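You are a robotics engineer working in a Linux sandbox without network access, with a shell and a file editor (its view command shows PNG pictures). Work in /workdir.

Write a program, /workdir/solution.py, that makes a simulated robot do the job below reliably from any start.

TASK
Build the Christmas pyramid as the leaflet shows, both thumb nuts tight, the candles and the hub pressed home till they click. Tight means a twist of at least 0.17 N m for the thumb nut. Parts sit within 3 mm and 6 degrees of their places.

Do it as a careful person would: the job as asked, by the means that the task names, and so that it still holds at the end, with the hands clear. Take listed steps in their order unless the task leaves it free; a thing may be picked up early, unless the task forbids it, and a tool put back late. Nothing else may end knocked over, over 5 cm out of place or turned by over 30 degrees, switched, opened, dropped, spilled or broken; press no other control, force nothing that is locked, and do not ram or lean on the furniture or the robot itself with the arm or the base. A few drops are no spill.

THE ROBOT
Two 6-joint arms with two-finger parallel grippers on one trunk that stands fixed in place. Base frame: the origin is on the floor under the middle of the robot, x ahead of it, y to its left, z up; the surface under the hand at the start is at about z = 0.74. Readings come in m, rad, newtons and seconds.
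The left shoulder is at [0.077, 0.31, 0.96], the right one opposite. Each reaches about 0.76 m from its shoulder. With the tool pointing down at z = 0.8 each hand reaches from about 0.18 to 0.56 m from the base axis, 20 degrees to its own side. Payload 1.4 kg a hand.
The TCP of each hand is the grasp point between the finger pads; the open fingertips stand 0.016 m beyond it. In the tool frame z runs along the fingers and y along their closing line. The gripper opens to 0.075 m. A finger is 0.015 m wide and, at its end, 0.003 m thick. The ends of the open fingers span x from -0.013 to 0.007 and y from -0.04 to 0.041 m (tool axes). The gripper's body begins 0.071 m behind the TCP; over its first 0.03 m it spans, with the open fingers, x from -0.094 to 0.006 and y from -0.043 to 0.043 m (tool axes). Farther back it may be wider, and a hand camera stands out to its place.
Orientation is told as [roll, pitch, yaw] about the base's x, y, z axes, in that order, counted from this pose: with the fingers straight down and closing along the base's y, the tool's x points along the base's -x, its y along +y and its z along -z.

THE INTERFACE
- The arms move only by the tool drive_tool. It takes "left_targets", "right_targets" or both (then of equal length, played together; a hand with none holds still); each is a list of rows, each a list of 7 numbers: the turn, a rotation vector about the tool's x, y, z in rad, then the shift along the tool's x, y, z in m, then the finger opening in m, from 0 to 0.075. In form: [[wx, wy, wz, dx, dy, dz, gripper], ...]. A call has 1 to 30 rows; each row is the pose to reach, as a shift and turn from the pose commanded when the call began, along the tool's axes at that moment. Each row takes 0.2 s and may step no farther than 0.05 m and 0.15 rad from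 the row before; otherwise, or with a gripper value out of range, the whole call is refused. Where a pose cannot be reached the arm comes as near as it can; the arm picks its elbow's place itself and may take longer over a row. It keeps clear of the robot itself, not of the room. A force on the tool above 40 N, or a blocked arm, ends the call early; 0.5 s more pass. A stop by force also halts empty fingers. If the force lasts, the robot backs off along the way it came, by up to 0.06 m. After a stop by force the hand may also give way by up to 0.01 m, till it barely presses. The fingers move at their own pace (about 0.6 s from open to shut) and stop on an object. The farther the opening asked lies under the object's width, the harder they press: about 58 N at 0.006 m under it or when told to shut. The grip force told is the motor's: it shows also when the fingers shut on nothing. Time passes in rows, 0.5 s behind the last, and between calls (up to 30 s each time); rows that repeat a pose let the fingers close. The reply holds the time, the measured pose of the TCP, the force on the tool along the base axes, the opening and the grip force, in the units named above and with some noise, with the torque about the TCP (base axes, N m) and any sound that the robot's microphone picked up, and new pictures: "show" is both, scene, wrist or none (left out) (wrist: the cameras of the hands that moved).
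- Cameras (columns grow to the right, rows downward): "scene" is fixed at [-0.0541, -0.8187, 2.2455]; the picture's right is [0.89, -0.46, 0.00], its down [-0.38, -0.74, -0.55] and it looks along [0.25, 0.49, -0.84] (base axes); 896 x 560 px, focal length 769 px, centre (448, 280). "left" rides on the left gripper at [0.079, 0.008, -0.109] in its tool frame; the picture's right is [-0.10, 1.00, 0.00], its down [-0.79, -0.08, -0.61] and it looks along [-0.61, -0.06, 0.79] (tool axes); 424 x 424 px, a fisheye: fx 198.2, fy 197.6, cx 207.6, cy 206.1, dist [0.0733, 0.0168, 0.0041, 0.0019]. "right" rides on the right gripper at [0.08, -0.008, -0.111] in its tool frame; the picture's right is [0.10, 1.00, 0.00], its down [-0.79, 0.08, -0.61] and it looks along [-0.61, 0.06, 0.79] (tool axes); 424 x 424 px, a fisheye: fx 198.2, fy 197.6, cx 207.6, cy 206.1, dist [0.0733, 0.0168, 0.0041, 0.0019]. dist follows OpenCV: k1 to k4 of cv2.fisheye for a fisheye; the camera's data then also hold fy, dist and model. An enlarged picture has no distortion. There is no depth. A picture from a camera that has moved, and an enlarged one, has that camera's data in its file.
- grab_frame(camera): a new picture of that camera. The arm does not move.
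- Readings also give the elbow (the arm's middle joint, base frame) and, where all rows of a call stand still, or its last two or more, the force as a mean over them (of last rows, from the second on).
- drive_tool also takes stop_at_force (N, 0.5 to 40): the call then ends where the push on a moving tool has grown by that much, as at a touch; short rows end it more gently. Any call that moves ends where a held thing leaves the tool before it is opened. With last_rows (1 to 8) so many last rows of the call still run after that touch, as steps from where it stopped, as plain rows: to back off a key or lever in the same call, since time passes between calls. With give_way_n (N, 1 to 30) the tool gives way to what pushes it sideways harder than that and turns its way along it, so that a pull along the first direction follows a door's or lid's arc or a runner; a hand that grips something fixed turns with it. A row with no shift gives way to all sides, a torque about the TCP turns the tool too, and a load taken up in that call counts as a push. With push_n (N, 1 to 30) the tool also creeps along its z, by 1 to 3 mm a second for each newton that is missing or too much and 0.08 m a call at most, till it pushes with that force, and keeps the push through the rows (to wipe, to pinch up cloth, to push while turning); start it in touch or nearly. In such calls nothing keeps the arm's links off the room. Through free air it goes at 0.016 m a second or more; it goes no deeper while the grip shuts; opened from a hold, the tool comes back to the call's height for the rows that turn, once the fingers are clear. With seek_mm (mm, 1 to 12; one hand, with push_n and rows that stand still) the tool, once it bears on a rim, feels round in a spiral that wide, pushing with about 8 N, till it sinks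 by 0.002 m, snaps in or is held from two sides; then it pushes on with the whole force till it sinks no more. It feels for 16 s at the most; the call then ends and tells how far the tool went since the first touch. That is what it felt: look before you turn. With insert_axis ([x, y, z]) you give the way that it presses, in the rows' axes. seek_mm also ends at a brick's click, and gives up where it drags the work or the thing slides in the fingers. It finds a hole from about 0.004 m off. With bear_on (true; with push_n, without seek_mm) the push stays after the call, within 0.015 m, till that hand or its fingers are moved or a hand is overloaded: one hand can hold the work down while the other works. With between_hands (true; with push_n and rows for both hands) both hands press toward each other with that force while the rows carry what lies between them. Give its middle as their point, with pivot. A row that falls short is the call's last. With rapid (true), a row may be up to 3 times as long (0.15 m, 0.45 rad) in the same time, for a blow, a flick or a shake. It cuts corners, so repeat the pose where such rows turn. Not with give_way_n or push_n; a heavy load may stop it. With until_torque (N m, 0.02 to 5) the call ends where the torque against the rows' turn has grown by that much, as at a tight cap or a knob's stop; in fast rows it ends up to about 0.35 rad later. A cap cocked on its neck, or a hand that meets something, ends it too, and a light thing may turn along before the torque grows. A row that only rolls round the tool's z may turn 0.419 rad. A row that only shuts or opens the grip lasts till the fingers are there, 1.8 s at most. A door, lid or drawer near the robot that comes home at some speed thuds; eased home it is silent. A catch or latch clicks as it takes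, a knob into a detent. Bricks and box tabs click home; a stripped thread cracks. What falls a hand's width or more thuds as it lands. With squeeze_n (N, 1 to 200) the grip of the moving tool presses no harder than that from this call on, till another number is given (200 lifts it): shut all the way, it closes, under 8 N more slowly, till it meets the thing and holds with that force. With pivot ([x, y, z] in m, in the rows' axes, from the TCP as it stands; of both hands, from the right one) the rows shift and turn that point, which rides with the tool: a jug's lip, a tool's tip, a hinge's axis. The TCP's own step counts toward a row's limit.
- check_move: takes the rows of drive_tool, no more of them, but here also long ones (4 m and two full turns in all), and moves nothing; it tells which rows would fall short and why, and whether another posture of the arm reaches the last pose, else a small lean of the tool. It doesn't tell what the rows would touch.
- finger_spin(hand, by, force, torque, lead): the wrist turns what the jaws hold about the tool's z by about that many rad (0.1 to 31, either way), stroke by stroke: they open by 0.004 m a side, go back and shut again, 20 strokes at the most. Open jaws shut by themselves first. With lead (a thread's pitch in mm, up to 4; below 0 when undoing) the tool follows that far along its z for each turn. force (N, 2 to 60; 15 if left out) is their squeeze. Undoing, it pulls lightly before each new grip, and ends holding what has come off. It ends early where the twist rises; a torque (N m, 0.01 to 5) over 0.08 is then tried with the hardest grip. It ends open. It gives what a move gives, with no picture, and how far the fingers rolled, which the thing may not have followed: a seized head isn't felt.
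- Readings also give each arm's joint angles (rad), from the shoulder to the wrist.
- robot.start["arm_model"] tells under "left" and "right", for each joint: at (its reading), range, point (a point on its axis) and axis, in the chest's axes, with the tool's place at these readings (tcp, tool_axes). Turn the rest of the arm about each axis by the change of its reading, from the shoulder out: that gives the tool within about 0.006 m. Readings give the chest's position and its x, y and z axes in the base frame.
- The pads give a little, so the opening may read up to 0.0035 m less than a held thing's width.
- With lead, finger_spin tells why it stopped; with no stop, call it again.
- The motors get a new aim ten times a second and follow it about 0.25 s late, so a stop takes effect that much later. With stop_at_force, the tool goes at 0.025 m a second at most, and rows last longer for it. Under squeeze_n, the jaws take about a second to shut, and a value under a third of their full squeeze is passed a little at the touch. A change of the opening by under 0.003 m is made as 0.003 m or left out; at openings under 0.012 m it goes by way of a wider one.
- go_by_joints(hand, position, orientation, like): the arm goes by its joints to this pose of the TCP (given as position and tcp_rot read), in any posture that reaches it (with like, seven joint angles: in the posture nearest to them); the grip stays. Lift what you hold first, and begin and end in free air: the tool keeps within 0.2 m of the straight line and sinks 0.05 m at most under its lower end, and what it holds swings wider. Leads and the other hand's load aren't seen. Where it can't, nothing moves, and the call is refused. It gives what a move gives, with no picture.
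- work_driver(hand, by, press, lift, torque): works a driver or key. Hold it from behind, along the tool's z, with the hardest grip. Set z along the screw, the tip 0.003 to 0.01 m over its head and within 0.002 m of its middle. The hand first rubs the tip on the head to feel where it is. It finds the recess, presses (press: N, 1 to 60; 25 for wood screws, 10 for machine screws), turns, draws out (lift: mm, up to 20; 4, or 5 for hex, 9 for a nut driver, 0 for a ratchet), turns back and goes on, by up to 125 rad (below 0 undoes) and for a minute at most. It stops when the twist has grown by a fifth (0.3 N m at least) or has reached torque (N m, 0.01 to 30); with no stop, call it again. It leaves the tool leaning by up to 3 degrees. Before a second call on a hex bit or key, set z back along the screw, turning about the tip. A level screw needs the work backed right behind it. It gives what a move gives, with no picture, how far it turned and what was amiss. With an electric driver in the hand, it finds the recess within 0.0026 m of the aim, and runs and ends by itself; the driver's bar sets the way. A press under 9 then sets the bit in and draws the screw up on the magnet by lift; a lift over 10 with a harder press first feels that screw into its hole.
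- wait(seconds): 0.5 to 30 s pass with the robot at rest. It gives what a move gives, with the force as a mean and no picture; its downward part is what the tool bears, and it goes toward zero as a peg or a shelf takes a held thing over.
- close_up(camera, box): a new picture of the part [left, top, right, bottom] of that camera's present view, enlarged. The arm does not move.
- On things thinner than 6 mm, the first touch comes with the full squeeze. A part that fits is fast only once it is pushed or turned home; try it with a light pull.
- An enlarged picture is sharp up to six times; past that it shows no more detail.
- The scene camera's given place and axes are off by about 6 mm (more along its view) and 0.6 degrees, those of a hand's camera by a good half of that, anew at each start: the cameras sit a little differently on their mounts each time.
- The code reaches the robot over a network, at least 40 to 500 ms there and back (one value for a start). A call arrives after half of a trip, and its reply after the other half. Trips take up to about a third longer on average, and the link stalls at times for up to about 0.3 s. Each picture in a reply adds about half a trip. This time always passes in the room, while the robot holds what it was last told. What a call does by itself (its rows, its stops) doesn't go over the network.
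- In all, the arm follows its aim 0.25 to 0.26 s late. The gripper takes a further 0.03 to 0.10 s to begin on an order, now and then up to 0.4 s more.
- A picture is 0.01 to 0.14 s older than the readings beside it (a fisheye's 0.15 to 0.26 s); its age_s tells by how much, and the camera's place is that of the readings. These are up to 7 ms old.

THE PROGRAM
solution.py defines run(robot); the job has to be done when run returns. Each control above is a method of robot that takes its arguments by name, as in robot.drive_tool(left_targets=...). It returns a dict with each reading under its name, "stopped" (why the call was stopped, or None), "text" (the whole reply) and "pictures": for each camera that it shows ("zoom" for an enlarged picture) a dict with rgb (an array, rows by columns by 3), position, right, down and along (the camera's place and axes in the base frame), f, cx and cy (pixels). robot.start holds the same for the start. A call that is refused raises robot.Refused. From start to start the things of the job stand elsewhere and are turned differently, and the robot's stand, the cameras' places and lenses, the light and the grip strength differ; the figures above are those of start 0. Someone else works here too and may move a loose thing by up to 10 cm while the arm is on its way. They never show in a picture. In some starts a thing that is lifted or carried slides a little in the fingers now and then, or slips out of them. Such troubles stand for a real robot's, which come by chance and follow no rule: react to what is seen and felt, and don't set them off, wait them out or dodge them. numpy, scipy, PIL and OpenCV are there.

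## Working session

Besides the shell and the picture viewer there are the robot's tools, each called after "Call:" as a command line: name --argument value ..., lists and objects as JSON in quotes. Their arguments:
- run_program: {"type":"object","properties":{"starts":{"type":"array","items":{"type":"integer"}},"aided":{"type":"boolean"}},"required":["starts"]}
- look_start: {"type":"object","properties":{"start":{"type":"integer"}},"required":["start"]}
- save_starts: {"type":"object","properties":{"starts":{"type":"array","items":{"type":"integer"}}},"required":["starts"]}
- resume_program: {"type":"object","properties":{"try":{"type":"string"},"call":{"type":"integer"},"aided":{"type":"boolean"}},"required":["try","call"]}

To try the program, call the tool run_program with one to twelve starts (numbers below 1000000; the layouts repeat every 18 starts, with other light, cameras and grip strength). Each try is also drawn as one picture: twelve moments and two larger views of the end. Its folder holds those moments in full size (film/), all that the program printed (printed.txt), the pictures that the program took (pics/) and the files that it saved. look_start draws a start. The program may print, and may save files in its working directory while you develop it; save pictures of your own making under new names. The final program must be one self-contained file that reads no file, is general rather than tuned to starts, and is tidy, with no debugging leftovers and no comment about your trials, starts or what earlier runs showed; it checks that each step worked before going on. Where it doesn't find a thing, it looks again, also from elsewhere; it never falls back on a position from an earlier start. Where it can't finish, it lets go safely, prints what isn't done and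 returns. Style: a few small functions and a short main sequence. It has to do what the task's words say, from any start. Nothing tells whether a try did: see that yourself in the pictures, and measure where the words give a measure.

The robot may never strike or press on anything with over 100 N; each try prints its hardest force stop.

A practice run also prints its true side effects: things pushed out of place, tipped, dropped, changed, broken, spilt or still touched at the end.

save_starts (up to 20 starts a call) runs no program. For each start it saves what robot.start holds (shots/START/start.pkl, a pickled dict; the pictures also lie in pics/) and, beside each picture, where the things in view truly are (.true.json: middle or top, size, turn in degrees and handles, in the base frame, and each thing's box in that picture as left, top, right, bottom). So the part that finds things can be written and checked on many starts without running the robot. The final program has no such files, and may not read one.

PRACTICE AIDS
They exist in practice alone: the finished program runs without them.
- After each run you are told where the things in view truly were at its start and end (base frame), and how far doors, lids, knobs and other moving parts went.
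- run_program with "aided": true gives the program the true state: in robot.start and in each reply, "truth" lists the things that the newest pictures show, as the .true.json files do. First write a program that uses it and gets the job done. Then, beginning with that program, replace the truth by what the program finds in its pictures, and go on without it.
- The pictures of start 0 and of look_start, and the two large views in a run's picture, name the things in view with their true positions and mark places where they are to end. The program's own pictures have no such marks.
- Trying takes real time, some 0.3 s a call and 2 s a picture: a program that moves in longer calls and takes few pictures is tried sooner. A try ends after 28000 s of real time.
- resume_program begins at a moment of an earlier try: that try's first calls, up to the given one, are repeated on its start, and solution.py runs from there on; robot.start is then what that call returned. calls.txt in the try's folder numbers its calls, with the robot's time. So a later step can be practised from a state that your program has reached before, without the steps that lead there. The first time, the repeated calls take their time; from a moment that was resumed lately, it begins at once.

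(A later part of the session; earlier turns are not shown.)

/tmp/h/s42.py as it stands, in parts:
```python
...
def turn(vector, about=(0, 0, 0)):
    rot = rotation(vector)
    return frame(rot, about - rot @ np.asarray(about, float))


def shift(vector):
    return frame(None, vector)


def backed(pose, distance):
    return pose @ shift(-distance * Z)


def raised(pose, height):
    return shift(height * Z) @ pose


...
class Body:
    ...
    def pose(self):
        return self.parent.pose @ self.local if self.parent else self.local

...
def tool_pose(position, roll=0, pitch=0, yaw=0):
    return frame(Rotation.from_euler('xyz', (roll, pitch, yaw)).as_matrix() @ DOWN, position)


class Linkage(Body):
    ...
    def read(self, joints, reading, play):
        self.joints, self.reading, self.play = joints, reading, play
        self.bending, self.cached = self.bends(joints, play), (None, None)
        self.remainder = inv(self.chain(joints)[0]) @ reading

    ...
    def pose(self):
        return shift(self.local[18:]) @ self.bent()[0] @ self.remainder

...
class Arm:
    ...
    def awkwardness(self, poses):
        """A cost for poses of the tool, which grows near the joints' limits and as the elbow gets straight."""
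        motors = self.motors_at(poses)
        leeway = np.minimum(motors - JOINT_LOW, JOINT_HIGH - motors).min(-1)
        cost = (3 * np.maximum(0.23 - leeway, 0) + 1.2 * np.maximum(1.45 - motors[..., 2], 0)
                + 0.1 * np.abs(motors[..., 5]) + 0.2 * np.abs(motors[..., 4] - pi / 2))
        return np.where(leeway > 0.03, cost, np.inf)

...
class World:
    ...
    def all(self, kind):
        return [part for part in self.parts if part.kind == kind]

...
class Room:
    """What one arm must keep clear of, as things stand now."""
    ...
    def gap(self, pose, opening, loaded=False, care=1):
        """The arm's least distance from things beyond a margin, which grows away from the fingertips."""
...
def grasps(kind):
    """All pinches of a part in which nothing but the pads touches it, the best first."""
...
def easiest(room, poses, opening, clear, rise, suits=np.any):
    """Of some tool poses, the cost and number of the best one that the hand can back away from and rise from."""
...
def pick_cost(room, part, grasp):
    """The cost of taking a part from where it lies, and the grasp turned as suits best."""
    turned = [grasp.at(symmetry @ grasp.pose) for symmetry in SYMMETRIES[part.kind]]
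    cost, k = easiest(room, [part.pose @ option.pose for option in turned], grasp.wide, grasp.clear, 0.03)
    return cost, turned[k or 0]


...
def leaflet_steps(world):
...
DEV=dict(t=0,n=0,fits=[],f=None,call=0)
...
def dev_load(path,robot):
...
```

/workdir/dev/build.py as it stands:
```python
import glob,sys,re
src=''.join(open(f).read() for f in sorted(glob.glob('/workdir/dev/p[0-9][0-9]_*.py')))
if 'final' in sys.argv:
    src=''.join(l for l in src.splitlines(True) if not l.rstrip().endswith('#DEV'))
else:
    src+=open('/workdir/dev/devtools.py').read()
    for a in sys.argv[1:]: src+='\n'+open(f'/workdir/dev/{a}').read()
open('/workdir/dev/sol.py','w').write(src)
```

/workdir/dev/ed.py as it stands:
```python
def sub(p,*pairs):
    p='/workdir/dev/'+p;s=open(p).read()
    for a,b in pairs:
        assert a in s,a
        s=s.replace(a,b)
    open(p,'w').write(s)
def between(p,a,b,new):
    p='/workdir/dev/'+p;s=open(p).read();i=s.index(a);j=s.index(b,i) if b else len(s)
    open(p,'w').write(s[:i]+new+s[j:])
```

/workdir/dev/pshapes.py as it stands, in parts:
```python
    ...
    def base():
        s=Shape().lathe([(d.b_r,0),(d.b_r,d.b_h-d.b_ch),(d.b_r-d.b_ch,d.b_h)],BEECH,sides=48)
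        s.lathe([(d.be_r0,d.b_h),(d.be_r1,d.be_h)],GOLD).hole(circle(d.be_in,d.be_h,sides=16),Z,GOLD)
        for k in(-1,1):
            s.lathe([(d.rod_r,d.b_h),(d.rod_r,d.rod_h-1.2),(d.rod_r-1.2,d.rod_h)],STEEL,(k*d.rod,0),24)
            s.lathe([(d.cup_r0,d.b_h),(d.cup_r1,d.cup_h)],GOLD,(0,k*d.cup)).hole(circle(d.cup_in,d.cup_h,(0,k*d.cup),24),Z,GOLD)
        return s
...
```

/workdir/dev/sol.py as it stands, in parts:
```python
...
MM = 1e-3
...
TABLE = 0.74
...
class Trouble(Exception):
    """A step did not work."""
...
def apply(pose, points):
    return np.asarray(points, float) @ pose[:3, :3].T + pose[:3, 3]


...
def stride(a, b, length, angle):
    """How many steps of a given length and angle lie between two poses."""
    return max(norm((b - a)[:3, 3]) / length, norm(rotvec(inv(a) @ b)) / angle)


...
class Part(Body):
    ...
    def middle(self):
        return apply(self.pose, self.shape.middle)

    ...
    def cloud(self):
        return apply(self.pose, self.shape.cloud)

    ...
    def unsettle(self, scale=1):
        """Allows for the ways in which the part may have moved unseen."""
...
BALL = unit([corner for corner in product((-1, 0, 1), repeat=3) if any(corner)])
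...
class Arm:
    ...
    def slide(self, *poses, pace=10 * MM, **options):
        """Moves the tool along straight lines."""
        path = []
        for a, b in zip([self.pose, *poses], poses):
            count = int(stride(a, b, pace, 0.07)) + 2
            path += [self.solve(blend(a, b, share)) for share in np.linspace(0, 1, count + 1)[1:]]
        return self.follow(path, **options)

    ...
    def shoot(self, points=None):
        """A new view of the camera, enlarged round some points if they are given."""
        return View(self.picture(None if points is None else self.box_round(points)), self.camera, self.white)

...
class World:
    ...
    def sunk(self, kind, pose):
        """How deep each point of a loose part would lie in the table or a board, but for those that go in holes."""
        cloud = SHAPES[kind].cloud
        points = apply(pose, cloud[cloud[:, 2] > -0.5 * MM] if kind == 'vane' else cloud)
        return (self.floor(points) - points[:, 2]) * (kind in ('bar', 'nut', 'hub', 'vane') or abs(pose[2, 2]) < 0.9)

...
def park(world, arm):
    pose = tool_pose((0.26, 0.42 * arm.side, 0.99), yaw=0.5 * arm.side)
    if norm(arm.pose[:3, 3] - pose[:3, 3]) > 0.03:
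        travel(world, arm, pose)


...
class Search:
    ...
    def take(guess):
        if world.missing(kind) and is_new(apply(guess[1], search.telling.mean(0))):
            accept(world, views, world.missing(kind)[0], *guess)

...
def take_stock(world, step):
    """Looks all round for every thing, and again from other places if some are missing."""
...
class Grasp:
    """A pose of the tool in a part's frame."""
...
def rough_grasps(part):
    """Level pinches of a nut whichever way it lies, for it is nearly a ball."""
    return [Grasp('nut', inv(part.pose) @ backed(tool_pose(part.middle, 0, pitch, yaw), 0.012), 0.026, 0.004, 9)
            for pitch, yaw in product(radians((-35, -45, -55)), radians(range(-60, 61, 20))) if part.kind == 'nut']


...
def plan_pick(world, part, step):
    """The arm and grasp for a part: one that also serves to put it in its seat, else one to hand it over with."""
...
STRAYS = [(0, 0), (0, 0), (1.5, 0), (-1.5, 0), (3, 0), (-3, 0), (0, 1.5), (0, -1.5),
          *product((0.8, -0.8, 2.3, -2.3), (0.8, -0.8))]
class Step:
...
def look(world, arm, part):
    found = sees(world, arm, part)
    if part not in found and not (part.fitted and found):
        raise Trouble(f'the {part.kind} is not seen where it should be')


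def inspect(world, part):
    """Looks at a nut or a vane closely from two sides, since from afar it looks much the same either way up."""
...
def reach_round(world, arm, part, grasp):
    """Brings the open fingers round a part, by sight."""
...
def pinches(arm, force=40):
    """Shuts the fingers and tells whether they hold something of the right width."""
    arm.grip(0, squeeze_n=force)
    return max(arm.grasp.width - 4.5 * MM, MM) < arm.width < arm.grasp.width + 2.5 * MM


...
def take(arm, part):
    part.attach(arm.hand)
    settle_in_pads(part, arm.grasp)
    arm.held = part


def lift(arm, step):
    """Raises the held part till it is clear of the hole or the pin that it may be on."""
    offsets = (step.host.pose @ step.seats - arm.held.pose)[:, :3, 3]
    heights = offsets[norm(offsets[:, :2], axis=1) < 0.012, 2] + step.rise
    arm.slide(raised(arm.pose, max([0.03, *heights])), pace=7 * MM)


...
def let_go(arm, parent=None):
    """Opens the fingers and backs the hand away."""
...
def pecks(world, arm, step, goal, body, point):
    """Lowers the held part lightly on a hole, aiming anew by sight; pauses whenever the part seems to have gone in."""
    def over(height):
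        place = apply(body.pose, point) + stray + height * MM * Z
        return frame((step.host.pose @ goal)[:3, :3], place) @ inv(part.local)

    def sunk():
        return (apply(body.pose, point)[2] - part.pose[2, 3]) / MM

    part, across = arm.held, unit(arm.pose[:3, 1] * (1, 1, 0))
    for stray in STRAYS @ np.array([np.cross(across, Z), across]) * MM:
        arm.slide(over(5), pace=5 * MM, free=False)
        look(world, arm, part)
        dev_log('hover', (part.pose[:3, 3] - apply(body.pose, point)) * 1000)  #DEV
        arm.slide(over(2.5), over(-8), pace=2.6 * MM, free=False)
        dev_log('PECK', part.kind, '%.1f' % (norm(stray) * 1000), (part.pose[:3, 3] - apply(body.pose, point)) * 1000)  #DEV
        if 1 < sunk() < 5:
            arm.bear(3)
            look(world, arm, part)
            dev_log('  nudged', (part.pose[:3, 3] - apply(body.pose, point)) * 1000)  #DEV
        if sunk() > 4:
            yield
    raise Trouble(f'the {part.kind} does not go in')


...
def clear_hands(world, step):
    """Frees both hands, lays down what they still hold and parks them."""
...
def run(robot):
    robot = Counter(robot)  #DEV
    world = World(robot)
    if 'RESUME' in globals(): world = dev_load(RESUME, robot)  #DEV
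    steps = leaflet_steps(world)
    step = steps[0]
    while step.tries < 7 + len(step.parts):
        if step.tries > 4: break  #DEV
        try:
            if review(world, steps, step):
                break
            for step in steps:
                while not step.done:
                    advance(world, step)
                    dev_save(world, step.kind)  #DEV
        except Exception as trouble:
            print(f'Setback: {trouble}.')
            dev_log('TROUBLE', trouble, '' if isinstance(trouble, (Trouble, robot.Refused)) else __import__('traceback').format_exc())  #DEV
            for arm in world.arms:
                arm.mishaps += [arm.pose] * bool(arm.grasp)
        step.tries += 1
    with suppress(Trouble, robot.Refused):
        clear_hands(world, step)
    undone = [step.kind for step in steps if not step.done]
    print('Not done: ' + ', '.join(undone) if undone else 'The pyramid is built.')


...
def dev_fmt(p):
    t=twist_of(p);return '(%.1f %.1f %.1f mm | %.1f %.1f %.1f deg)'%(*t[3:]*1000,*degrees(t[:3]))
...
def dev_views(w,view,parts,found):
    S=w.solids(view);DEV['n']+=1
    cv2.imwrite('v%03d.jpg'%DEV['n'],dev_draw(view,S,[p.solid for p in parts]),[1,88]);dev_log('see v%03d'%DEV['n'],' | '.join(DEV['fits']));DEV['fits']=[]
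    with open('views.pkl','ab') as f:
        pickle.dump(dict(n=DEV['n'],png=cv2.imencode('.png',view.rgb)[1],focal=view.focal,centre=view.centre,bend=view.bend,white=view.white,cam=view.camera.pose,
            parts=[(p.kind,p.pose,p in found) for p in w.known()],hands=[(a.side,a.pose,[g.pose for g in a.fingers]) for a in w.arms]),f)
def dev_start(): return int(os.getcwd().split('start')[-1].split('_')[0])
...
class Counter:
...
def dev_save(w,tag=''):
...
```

View /tmp/a.png

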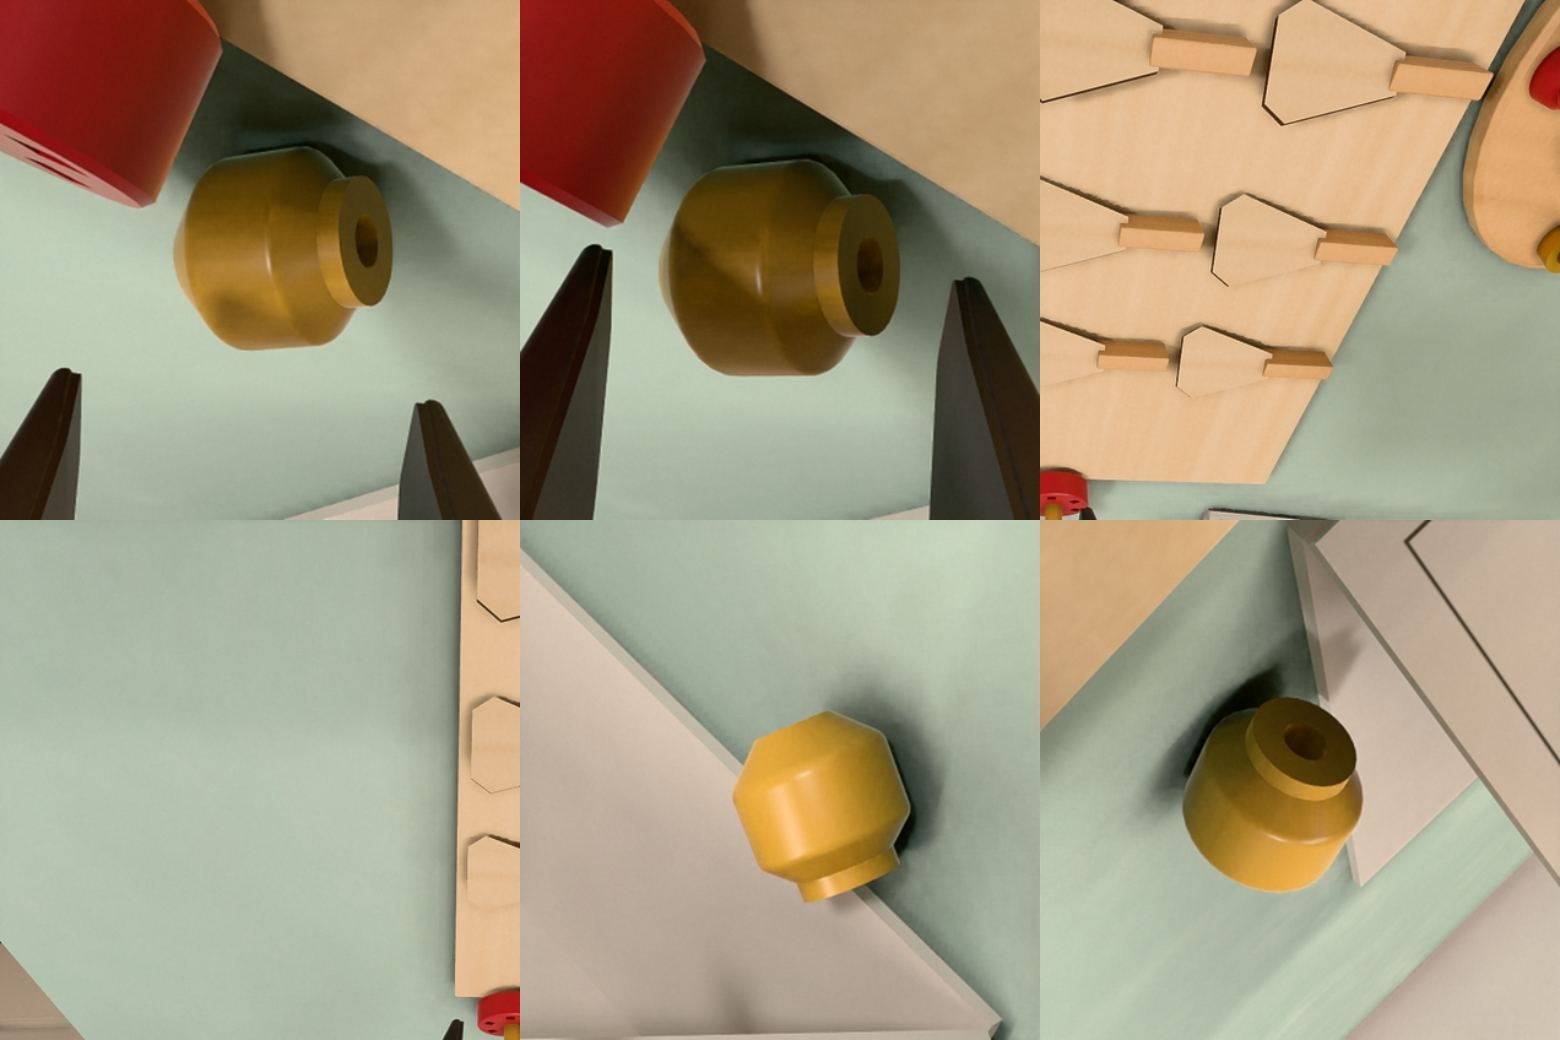

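```bash
cd /tmp/h; cat > far.py <<'E'
import sys
exec(open('s42.py').read());DEV['quiet']=1
dev_log=lambda *a:0
w=dev_load('/workdir/runs/041_start168/w0406.pkl',None)
steps=leaflet_steps(w);nut=[p for p in w.all('nut') if not p.fitted][0];arm=w.right
def place(x,y,yaw):
    nut.local=shift((x,y,.7523))@turn(Z*radians(yaw))@turn(Y*pi/2)@shift(-nut.shape.middle)
print(nut.middle,nut.pose[:3,2],w.all('hub')[0].middle)
def table(depth,pitches,spins=(0,)):
    room=Room(w,arm,[])
    for spin in spins:
      for pitch in pitches:
        row=[]
        for yaw in range(-30,91,10):
            P=backed(tool_pose(nut.middle,0,radians(pitch),radians(yaw))@turn(Z*radians(spin)),.016-depth)
            c,k=easiest(room,[P],.037,.034,.03)
            g=room.gap(P,.037,care=.4)*1000
            row.append('%4.1f/%-4.1f'%(c,g) if c<np.inf else ('  r /%-4.1f'%g if arm.awkwardness(np.array([P,raised(P,.03)])).max()==np.inf else '  - /%-4.1f'%g))
        print('%3d %3d'%(spin,pitch),*row)
print('        ',*['%9d'%y for y in range(-30,91,10)])
for d in(.004,.007):print('depth',d);table(d,(-25,-35,-45,-55,-65))
place(.723,-.094,-48);print('far')
table(.004,(-35,-45,-55,-65));table(.004,(-45,-55,-65),(-20,20))
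E
python3 far.py
```

```text
[ 0.67 -0.15  0.75] [-0.26 -0.41  0.88] [ 0.65 -0.2   0.77]
               -30       -20       -10         0        10        20        30        40        50        60        70        80        90
depth 0.004
  0 -25   r /4.0    r /4.0    r /2.5    r /2.6    r /4.3    r /2.6    r /2.8    r /4.6    r /4.9    r /5.2    r /4.7    r /4.5    r /4.5 
  0 -35   r /4.0    r /4.1    r /0.7   2.0/0.3   1.7/1.5   1.8/1.4    - /-1.5   r /-2.1   r /1.6    r /4.1    r /4.6    r /4.4    r /2.0 
  0 -45   - /-4.3   - /-2.9   - /-0.5   - /-1.9   - /-3.8   - /-3.6   - /-1.7   - /-2.1   - /-2.0   - /-2.1   r /1.7    r /-0.8   r /-0.9
  0 -55   - /-17.8   - /-17.8   - /-17.8   - /-17.8   - /-17.8   - /-17.8   - /-17.8   - /-17.8   - /-1.9   - /-2.2   r /-1.8   r /-1.8   r /-1.8
  0 -65   - /-44.6   - /-44.6   - /-44.6   - /-44.6   - /-44.6   - /-44.6   - /-44.6   - /-44.6   - /-28.6   - /-28.6   - /-28.6   r /-28.6   r /-28.6
depth 0.007
  0 -25   r /4.1    r /3.6    r /1.9    r /2.0    r /3.8    r /1.8    r /2.1    r /4.4    r /4.9    r /5.1    r /4.5    r /4.2    r /4.1 
  0 -35   r /4.0    r /3.5    r /-0.1   - /-0.6  1.8/1.4    - /-0.3   - /-1.7   r /-1.8   r /0.7    r /4.3    r /4.7    r /4.3    r /1.5 
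  0 -45   - /-3.5   - /-3.8   - /-3.2   - /-3.6   - /-3.7   - /-3.6   - /-2.0   - /-1.8   - /-1.7   - /-1.4   r /0.9    r /-1.0   r /-0.9
  0 -55   - /-19.5   - /-19.5   - /-19.5   - /-19.5   - /-19.5   - /-19.5   - /-19.5   - /-19.5   - /-3.5   - /-3.5   r /-3.5   r /-3.5   r /-3.5
  0 -65   - /-45.9   - /-45.9   - /-45.9   - /-45.9   - /-45.9   - /-45.9   - /-45.9   - /-45.9   - /-29.9   - /-29.9   - /-29.9   r /-29.9   r /-29.9
far
  0 -35   r /-3.2   r /-3.7   r /-2.2   r /-3.1   r /-2.7   r /-2.3   r /-2.5   r /-2.1   r /-3.2   r /-3.0   r /-3.4   r /-2.8   r /-3.4
  0 -45   r /-3.0   r /-1.3   r /-1.4   r /-1.0   r /-1.0   r /-1.2   r /-0.8   r /-3.7   r /-3.0   r /-3.1   r /-3.2   r /-2.5   r /-3.1
  0 -55   r /-6.0   r /-20.2   r /-20.2   - /-20.2   - /-20.2   - /-20.2   - /-20.2   - /-20.2   r /-20.2   r /-4.2   r /-4.2   r /-4.2   r /-4.2
  0 -65   r /-31.3   - /-47.0   - /-47.0   - /-47.0   - /-47.0   - /-47.0   - /-47.0   - /-47.0   - /-47.0   r /-31.0   r /-31.0   r /-31.0   r /-31.0
-20 -45   r /-2.8   r /-1.4   r /-1.4   r /-1.1   r /-0.9   r /-0.4   r /-3.3   r /-2.7   r /0.4    r /0.4    r /-0.9   r /-1.4   r /-1.3
-20 -55   r /-16.6   r /-16.6   r /-16.6   - /-16.6   - /-16.6   - /-16.6   - /-16.6   - /-16.6   - /-3.2   r /-0.6   r /-0.6   r /-0.6   r /-0.6
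-20 -65   r /-43.1   r /-43.1   - /-43.1   - /-43.1   - /-43.1   - /-43.1   - /-43.1   - /-43.1   - /-27.1   - /-27.1   r /-27.1   r /-27.1   r /-27.1
 20 -45   r /-1.7   r /-2.1   r /-1.6   r /-1.7   r /-1.1   r /-1.0   r /-0.5   r /-0.5   r /-1.6   r /-3.7   r /-3.1   r /-1.2   r /-1.7
 20 -55   r /-5.1   r /-5.1   - /-21.1   - /-21.1   - /-21.1   - /-21.1   - /-21.1   r /-21.1   r /-21.1   r /-18.7   r /-5.1   r /-5.1   r /-5.1
 20 -65   r /-32.1   - /-32.1   - /-48.1   - /-48.1   - /-48.1   - /-48.1   - /-48.1   - /-48.1   - /-48.1   r /-45.4   r /-32.1   r /-32.1   r /-32.1
```

```bash
cd /tmp/h; cat > far2.py <<'E'
import sys
exec(open('s42.py').read());DEV['quiet']=1
dev_log=lambda *a:0
for path,xy in(('041_start168/w0406',(.668,-.149)),('041_start150/w0421',(.668,-.1505))):
  w=dev_load('/workdir/runs/'+path+'.pkl',None)
  steps=leaflet_steps(w);nut=[p for p in w.all('nut') if not p.fitted][0];arm=w.right
  print(nut.middle*1000,w.all('hub')[0].middle*1000)
  nut.local=shift((*xy,.7523))@turn(Z*radians(-37))@turn(Y*pi/2)@shift(-nut.shape.middle)
  for hub in(1,0):
    w.all('hub')[0].known=bool(hub);room=Room(w,arm,[]);print('hub',hub)
    print('  regular',sorted([(round(float(pick_cost(room,nut,g)[0]),1),round(g.cost,1),round(g.depth*1000,1)) for g in grasps('nut')])[:4])
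    for depth in(.004,.006,.007,.008):
      out=[]
      for pitch,yaw,spin in product((-30,-35,-40,-45,-50),range(-20,51,10),range(-45,46,15)):
        P=backed(tool_pose(nut.middle,0,radians(pitch),radians(yaw))@turn(Z*radians(spin)),.016-depth)
        c,k=easiest(room,[P],.037,.034,.03)
        if c<np.inf: out.append((round(float(c),2),pitch,yaw,spin,'th%.0f'%degrees(np.arccos(abs(P[:3,1]@nut.pose[:3,2]))),'g%.1f'%(room.gap(P,.037,care=0)*1000)))
      print('  depth',depth,len(out),*sorted(out)[:12])
E
python3 far2.py | tr -d "',"
```

```text
[ 670.52 -147.48  754.7 ] [ 650.02 -198.88  774.7 ]
hub 1
  regular [(inf np.float64(0.0) 5.0) (inf np.float64(0.3) 5.0) (inf np.float64(0.3) 5.0) (inf np.float64(0.4) 2.5)]
  depth 0.004 10 (0.9 -35 10 -15 th32 g3.6) (1.36 -40 10 -15 th33 g3.0) (1.68 -35 20 0 th33 g2.0) (1.69 -40 -20 15 th85 g1.8) (1.83 -40 -20 0 th73 g3.5) (1.83 -35 -10 15 th76 g1.6) (1.94 -35 0 -15 th41 g2.6) (1.96 -35 40 -15 th9 g3.4) (2.35 -40 -20 -15 th62 g2.8) (2.64 -35 -20 15 th85 g2.6)
  depth 0.006 8 (1.37 -40 10 -15 th33 g1.5) (1.47 -40 0 -15 th42 g1.5) (1.69 -35 10 -15 th32 g1.9) (1.71 -40 -20 15 th85 g1.5) (1.85 -40 -20 0 th73 g3.2) (2.02 -35 0 -15 th41 g1.9) (2.03 -35 40 -15 th9 g1.9) (2.44 -40 -20 -15 th62 g1.5)
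  depth 0.007 4 (1.7 -35 10 -15 th32 g1.1) (1.88 -40 -20 0 th73 g3.0) (2.06 -35 0 -15 th41 g1.1) (2.07 -35 40 -15 th9 g1.1)
  depth 0.008 1 (1.91 -40 -20 0 th73 g2.9)
hub 0
  regular [(1.1 1.6 2.5) (inf np.float64(0.0) 5.0) (inf np.float64(0.3) 5.0) (inf np.float64(0.3) 5.0)]
  depth 0.004 43 (0.61 -40 0 15 th65 g3.0) (0.73 -40 -10 15 th75 g3.0) (0.8 -40 -10 0 th63 g4.8) (0.83 -45 50 0 th3 g4.1) (0.84 -40 40 0 th13 g4.7) (0.85 -40 -10 -15 th52 g3.0) (0.86 -35 10 15 th56 g3.6) (0.87 -35 20 -15 th22 g3.6) (0.88 -35 10 0 th43 g4.3) (0.9 -35 10 -15 th32 g3.6) (0.9 -35 20 0 th33 g3.9) (0.9 -35 20 15 th46 g3.6)
  depth 0.006 40 (0.81 -40 -10 0 th63 g4.8) (0.86 -40 40 0 th13 g4.7) (0.9 -35 10 0 th43 g4.5) (0.92 -35 20 0 th33 g4.0) (1.07 -35 0 0 th53 g4.6) (1.16 -35 30 0 th23 g4.0) (1.21 -45 30 -15 th16 g1.1) (1.3 -40 50 0 th3 g4.7) (1.34 -45 40 -15 th11 g1.1) (1.35 -40 10 0 th43 g4.5) (1.35 -40 10 15 th55 g1.5) (1.37 -40 10 -15 th33 g1.5)
  depth 0.007 24 (0.85 -45 50 0 th3 g3.6) (0.86 -40 40 0 th13 g4.1) (0.91 -35 10 0 th43 g4.1) (0.93 -35 20 0 th33 g3.8) (1.1 -35 0 0 th53 g4.1) (1.2 -35 30 0 th23 g4.1) (1.34 -40 50 0 th3 g4.1) (1.36 -40 10 0 th43 g4.1) (1.4 -45 40 0 th13 g4.1) (1.44 -50 50 0 th3 g3.0) (1.45 -40 0 0 th53 g4.1) (1.6 -40 -10 0 th63 g4.1)
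  depth 0.008 14 (0.86 -45 50 0 th3 g3.4) (0.87 -40 40 0 th13 g3.3) (0.92 -35 10 0 th43 g3.3) (0.94 -35 20 0 th33 g3.3) (1.14 -35 0 0 th53 g3.3) (1.24 -35 30 0 th23 g3.3) (1.37 -40 10 0 th43 g3.3) (1.37 -40 50 0 th3 g3.3) (1.41 -45 40 0 th13 g3.4) (1.44 -50 50 0 th3 g3.0) (1.46 -40 0 0 th53 g3.3) (1.61 -40 -10 0 th63 g3.3)
[ 671.43 -149.37  752.08] [ 650.99 -200.41  774.42]
hub 1
  regular [(inf np.float64(0.0) 5.0) (inf np.float64(0.3) 5.0) (inf np.float64(0.3) 5.0) (inf np.float64(0.4) 2.5)]
  depth 0.004 12 (0.86 -35 10 -15 th32 g3.6) (1.33 -40 20 -15 th23 g2.7) (1.34 -40 10 -15 th33 g3.0) (1.43 -40 0 -15 th42 g1.4) (1.62 -35 20 -15 th22 g2.3) (1.65 -35 20 0 th33 g2.0) (1.67 -40 -20 15 th85 g1.8) (1.79 -40 -20 0 th73 g3.4) (1.8 -35 0 -15 th41 g2.3) (1.84 -35 40 -15 th9 g3.1) (2.18 -40 -20 -15 th62 g2.6) (2.47 -35 -20 15 th85 g2.2)
  depth 0.006 9 (1.35 -40 10 -15 th33 g1.5) (1.66 -35 10 -15 th32 g1.9) (1.67 -35 20 0 th33 g1.6) (1.68 -40 -20 15 th85 g1.5) (1.81 -40 -20 0 th73 g3.2) (1.87 -35 0 -15 th41 g1.9) (1.9 -35 40 -15 th9 g1.9) (2.26 -40 -20 -15 th62 g1.5) (2.56 -35 -20 15 th85 g1.9)
  depth 0.007 5 (1.67 -35 10 -15 th32 g1.1) (1.82 -40 -20 0 th73 g2.9) (1.91 -35 0 -15 th41 g1.1) (1.93 -35 40 -15 th9 g1.1) (2.6 -35 -20 15 th85 g1.1)
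  depth 0.008 1 (1.83 -40 -20 0 th73 g2.7)
hub 0
  regular [(1.1 1.6 2.5) (inf np.float64(0.0) 5.0) (inf np.float64(0.3) 5.0) (inf np.float64(0.3) 5.0)]
  depth 0.004 45 (0.59 -45 40 0 th13 g4.4) (0.6 -40 0 15 th65 g3.0) (0.71 -40 -10 15 th75 g3.0) (0.78 -40 -10 0 th63 g4.8) (0.81 -45 50 0 th3 g3.7) (0.82 -40 -10 -15 th52 g3.0) (0.82 -40 40 0 th13 g4.7) (0.83 -35 10 15 th56 g3.6) (0.84 -35 20 -15 th22 g3.6) (0.85 -35 10 0 th43 g4.3) (0.86 -35 10 -15 th32 g3.6) (0.87 -35 20 0 th33 g3.9)
  depth 0.006 43 (0.83 -40 40 0 th13 g4.7) (0.87 -35 10 0 th43 g4.5) (0.89 -35 20 0 th33 g4.0) (0.97 -35 0 0 th53 g4.6) (1.03 -35 30 0 th23 g4.0) (1.18 -40 50 0 th3 g4.6) (1.2 -45 30 -15 th16 g1.1) (1.32 -45 40 -15 th11 g1.1) (1.33 -40 10 0 th43 g4.5) (1.33 -40 10 15 th55 g1.5) (1.35 -40 10 -15 th33 g1.5) (1.36 -40 20 15 th45 g1.5)
  depth 0.007 26 (0.84 -40 40 0 th13 g4.1) (0.88 -35 10 0 th43 g4.1) (0.9 -35 20 0 th33 g3.8) (0.98 -35 0 0 th53 g4.1) (1.07 -35 30 0 th23 g4.1) (1.21 -40 50 0 th3 g4.1) (1.34 -40 10 0 th43 g4.1) (1.39 -45 40 0 th13 g3.8) (1.42 -50 50 0 th3 g2.4) (1.43 -40 0 0 th53 g4.1) (1.58 -40 -10 0 th63 g4.1) (1.59 -35 -10 0 th63 g4.1)
  depth 0.008 15 (0.85 -40 40 0 th13 g3.3) (0.88 -35 10 0 th43 g3.3) (0.9 -35 20 0 th33 g3.3) (1.01 -35 0 0 th53 g3.3) (1.11 -35 30 0 th23 g3.3) (1.24 -40 50 0 th3 g3.3) (1.35 -40 10 0 th43 g3.3) (1.39 -45 40 0 th13 g3.4) (1.43 -50 50 0 th3 g2.9) (1.44 -40 0 0 th53 g3.3) (1.59 -40 -10 0 th63 g3.3) (1.62 -45 50 0 th3 g3.4)
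```

```bash
cd /workdir/dev; mkdir -p old42; cp p*.py old42/; cat > /tmp/h/e13.py <<'E'
from ed import *
sub('p09_plan.py',('''    """Level pinches of a nut whichever way it lies, for it is nearly a ball."""
    return [Grasp('nut', inv(part.pose) @ backed(tool_pose(part.middle, 0, pitch, yaw), 0.012), 0.026, 0.004, 9)
            for pitch, yaw in product(radians((-35, -45, -55)), radians(range(-60, 61, 20))) if part.kind == 'nut']
''','''    """Pinches of a nut whichever way it lies, for it is nearly a ball; the deep and square ones hold best."""
    found = []
    for depth, pitch, yaw in product((7, 4), radians((-35, -42, -50)), radians(range(-50, 51, 10))):
        pose = inv(part.pose) @ backed(tool_pose(part.middle, 0, pitch, yaw), (16 - depth) * MM)
        found.append(Grasp('nut', pose, 0.0265, depth * MM, 16 - depth + 2 * abs(sin(2 * np.arccos(pose[2, 1])))))
    return found if part.kind == 'nut' else []
'''))
sub('p10_work.py',('''        dev_log('hover', (part.pose[:3, 3] - apply(body.pose, point)) * 1000)  #DEV
''','''        dev_log('hover', (part.pose[:3, 3] - apply(body.pose, point)) * 1000)  #DEV
        if part.kind == 'nut' and sunk() > 1 and stray_number:
            return   # once on its thread, a nut does not come up again
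'''),('''    for stray in STRAYS @ np.array([np.cross(across, Z), across]) * MM:''','''    for stray_number, stray in enumerate(STRAYS @ np.array([np.cross(across, Z), across]) * MM):'''))
sub('p13_main.py',('''                arm.mishaps += [arm.pose] * bool(arm.grasp)
''','''                arm.mishaps += [arm.pose] * bool(arm.grasp)
            world.base.fitted &= stride(world.base.pose, world.spot.pose, 0.06, 0.6) < 1
'''))
E
PYTHONPATH=/workdir/dev python3 /tmp/h/e13.py; sed -i 's/stray_number/peck/g; s/sunk() > 1 and peck:/peck > 0 and sunk() > 1:/' p10_work.py; grep -n -A22 "^def pecks" p10_work.py; cat > x14.py <<'E'
NEW_ROUGH=rough_grasps
def OLD_ROUGH(part):
    return [Grasp('nut', inv(part.pose) @ backed(tool_pose(part.middle, 0, pitch, yaw), 0.012), 0.026, 0.004, 9)
            for pitch, yaw in product(radians((-35, -45, -55)), radians(range(-60, 61, 20))) if part.kind == 'nut']
def snap(world,arm,nut):
    dev_views(world,arm.shoot(np.vstack(nut.cloud[::20,None]+0.015*BALL)),[nut],[nut])
def run(robot):
    global rough_grasps
    robot=Counter(robot);world=World(robot);steps=leaflet_steps(world);step=steps[5]
    take_stock(world,steps[0]);dev_save(world,'stock')
    for k in range(3):
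        try:
            nut=max([p for p in world.all('nut') if p.known],key=lambda p:p.middle[0]);hub=world.all('hub')[0]
            old=(dev_start()//18)%3==0 if k==0 else k==1
            rough_grasps=OLD_ROUGH if old else NEW_ROUGH
            inspect(world,nut);dev_save(world,'inspected')
            arm,grasp=plan_pick(world,nut,step);T=nut.pose@grasp.pose
            print(k,'old' if old else 'new','nut',(nut.middle*1000).round(),nut.pose[:3,2],'depth %.1f th %.0f'%(grasp.depth*1000,degrees(np.arccos(abs(grasp.pose[2,1])))),'z',T[:3,2],'y',T[:3,1],'gap %.1f'%(1000*Room(world,arm,[]).gap(T,grasp.wide,care=0)))
            park(world,arm.twin);reach_round(world,arm,nut,grasp);snap(world,arm,nut);n=DEV['n']
            ok=pinches(arm);print('   v%d'%n,'width %.1f'%(arm.width*1000),ok);snap(world,arm,nut)
            if not ok: raise Trouble('not in the fingers')
            take(arm,nut);P=arm.pose;lift(arm,step);look(world,arm,nut);print('   in hand',dev_fmt(nut.local@grasp.pose),'w %.1f'%(arm.width*1000))
            arm.slide(raised(arm.pose,TABLE+0.3*MM-nut.cloud[:,2].min()),pace=5*MM,free=False);let_go(arm);nut.unsettle(2);look(world,arm,nut)
        except Trouble as t:
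            print('   Setback',t)
            try: clear_hands(world,step);take_stock(world,step)
            except Trouble as t: print('  ',t);break
            if k: break
E
python3 build.py x14.py && cp sol.py ../solution.py; cd /tmp/h; cp /workdir/dev/sol.py s43.py; cat > far3.py <<'E'
import sys
exec(open('s43.py').read());DEV['quiet']=1
dev_log=lambda *a:0
for path,xy in(('041_start168/w0406',(.668,-.149)),('041_start150/w0421',(.668,-.1505))):
  w=dev_load('/workdir/runs/'+path+'.pkl',None)
  steps=leaflet_steps(w);nut=[p for p in w.all('nut') if not p.fitted][0]
  for yaw in(-37,-30,-44):
    nut.local=shift((*xy,.7523))@turn(Z*radians(yaw))@turn(Y*pi/2)@shift(-nut.shape.middle)
    t=time.time();arm,grasp=plan_pick(w,nut,steps[5]);T=nut.pose@grasp.pose
    print('%.1fs'%(time.time()-t),'depth %.1f th %.0f'%(grasp.depth*1000,degrees(np.arccos(abs(grasp.pose[2,1])))),'z',T[:3,2],'y',T[:3,1],'gap %.1f'%(1000*Room(w,arm,[]).gap(T,grasp.wide,care=0)))
E
python3 far3.py
```

```text
152:def pecks(world, arm, step, goal, body, point):
153-    """Lowers the held part lightly on a hole, aiming anew by sight; pauses whenever the part seems to have gone in."""
154-    def over(height):
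155-        place = apply(body.pose, point) + stray + height * MM * Z
156-        return frame((step.host.pose @ goal)[:3, :3], place) @ inv(part.local)
157-
158-    def sunk():
159-        return (apply(body.pose, point)[2] - part.pose[2, 3]) / MM
160-
161-    part, across = arm.held, unit(arm.pose[:3, 1] * (1, 1, 0))
162-    for peck, stray in enumerate(STRAYS @ np.array([np.cross(across, Z), across]) * MM):
163-        arm.slide(over(5), pace=5 * MM, free=False)
164-        look(world, arm, part)
165-        dev_log('hover', (part.pose[:3, 3] - apply(body.pose, point)) * 1000)  #DEV
166-        if part.kind == 'nut' and peck > 0 and sunk() > 1:
167-            return   # once on its thread, a nut does not come up again
168-        arm.slide(over(2.5), over(-8), pace=2.6 * MM, free=False)
169-        dev_log('PECK', part.kind, '%.1f' % (norm(stray) * 1000), (part.pose[:3, 3] - apply(body.pose, point)) * 1000)  #DEV
170-        if 1 < sunk() < 5:
171-            arm.bear(3)
172-            look(world, arm, part)
173-            dev_log('  nudged', (part.pose[:3, 3] - apply(body.pose, point)) * 1000)  #DEV
174-        if sunk() > 4:
4.8s depth 4.0 th 33 z [ 0.61  0.11 -0.79] y [-0.35  0.92 -0.14] gap 3.5
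4.7s depth 4.0 th 80 z [ 0.63 -0.23 -0.74] y [0.34 0.94 0.  ] gap 3.3
3.8s depth 7.0 th 26 z [ 0.59  0.13 -0.8 ] y [-0.35  0.93 -0.11] gap 1.7
4.1s depth 4.0 th 73 z [ 0.63 -0.23 -0.74] y [0.34 0.94 0.  ] gap 3.1
3.6s depth 4.0 th 80 z [ 0.63 -0.23 -0.74] y [0.34 0.94 0.  ] gap 3.1
4.3s depth 7.0 th 26 z [ 0.59  0.13 -0.8 ] y [-0.35  0.93 -0.11] gap 1.7
```

```bash
cd /workdir/dev; sed -i 's/radians((-35, -42, -50)), radians(range(-50, 51, 10))/radians((-35, -40, -45, -52)), radians(range(-50, 51, 10))/' p09_plan.py; python3 build.py x14.py && cp sol.py ../solution.py; cd /tmp/h; cp /workdir/dev/sol.py s43.py; python3 far3.py
```

```text
5.4s depth 4.0 th 73 z [ 0.6  -0.22 -0.77] y [0.34 0.94 0.  ] gap 3.2
6.7s depth 4.0 th 40 z [ 0.65  0.11 -0.75] y [-0.35  0.92 -0.17] gap 2.9
5.4s depth 7.0 th 26 z [ 0.61  0.14 -0.78] y [-0.35  0.93 -0.11] gap 1.7
6.8s depth 4.0 th 73 z [ 0.6  -0.22 -0.77] y [0.34 0.94 0.  ] gap 3.2
7.0s depth 4.0 th 40 z [ 0.65  0.11 -0.75] y [-0.35  0.92 -0.17] gap 2.7
6.6s depth 7.0 th 26 z [ 0.61  0.14 -0.78] y [-0.35  0.93 -0.11] gap 1.7
```

```bash
cd /workdir/dev; cat > /tmp/h/e14.py <<'E'
from ed import *
sub('p09_plan.py',('''    for depth, pitch, yaw in product((7, 4), radians((-35, -40, -45, -52)), radians(range(-50, 51, 10))):
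''','''    for (depth, cost), pitch, yaw in product(((6.5, 9), (4, 50)), (-35, -40, -45, -52), range(-50, 51, 10)):
'''),('tool_pose(part.middle, 0, pitch, yaw), (16 - depth) * MM)','tool_pose(part.middle, 0, *radians((pitch, yaw))), (16 - depth) * MM)'),
('16 - depth + 2 * abs(','cost + 2 * abs('))
E
PYTHONPATH=/workdir/dev python3 /tmp/h/e14.py; python3 build.py x14.py && cp sol.py ../solution.py; cd /tmp/h; cp /workdir/dev/sol.py s43.py; python3 far3.py
```

```text
5.4s depth 6.5 th 33 z [ 0.63  0.12 -0.77] y [-0.35  0.92 -0.14] gap 1.5
7.2s depth 6.5 th 80 z [ 0.6  -0.22 -0.77] y [0.34 0.94 0.  ] gap 2.9
5.2s depth 6.5 th 26 z [ 0.61  0.14 -0.78] y [-0.35  0.93 -0.11] gap 2.1
6.1s depth 6.5 th 33 z [ 0.63  0.12 -0.77] y [-0.35  0.92 -0.14] gap 1.5
8.1s depth 6.5 th 80 z [ 0.6  -0.22 -0.77] y [0.34 0.94 0.  ] gap 2.8
7.1s depth 6.5 th 26 z [ 0.61  0.14 -0.78] y [-0.35  0.93 -0.11] gap 2.1
```

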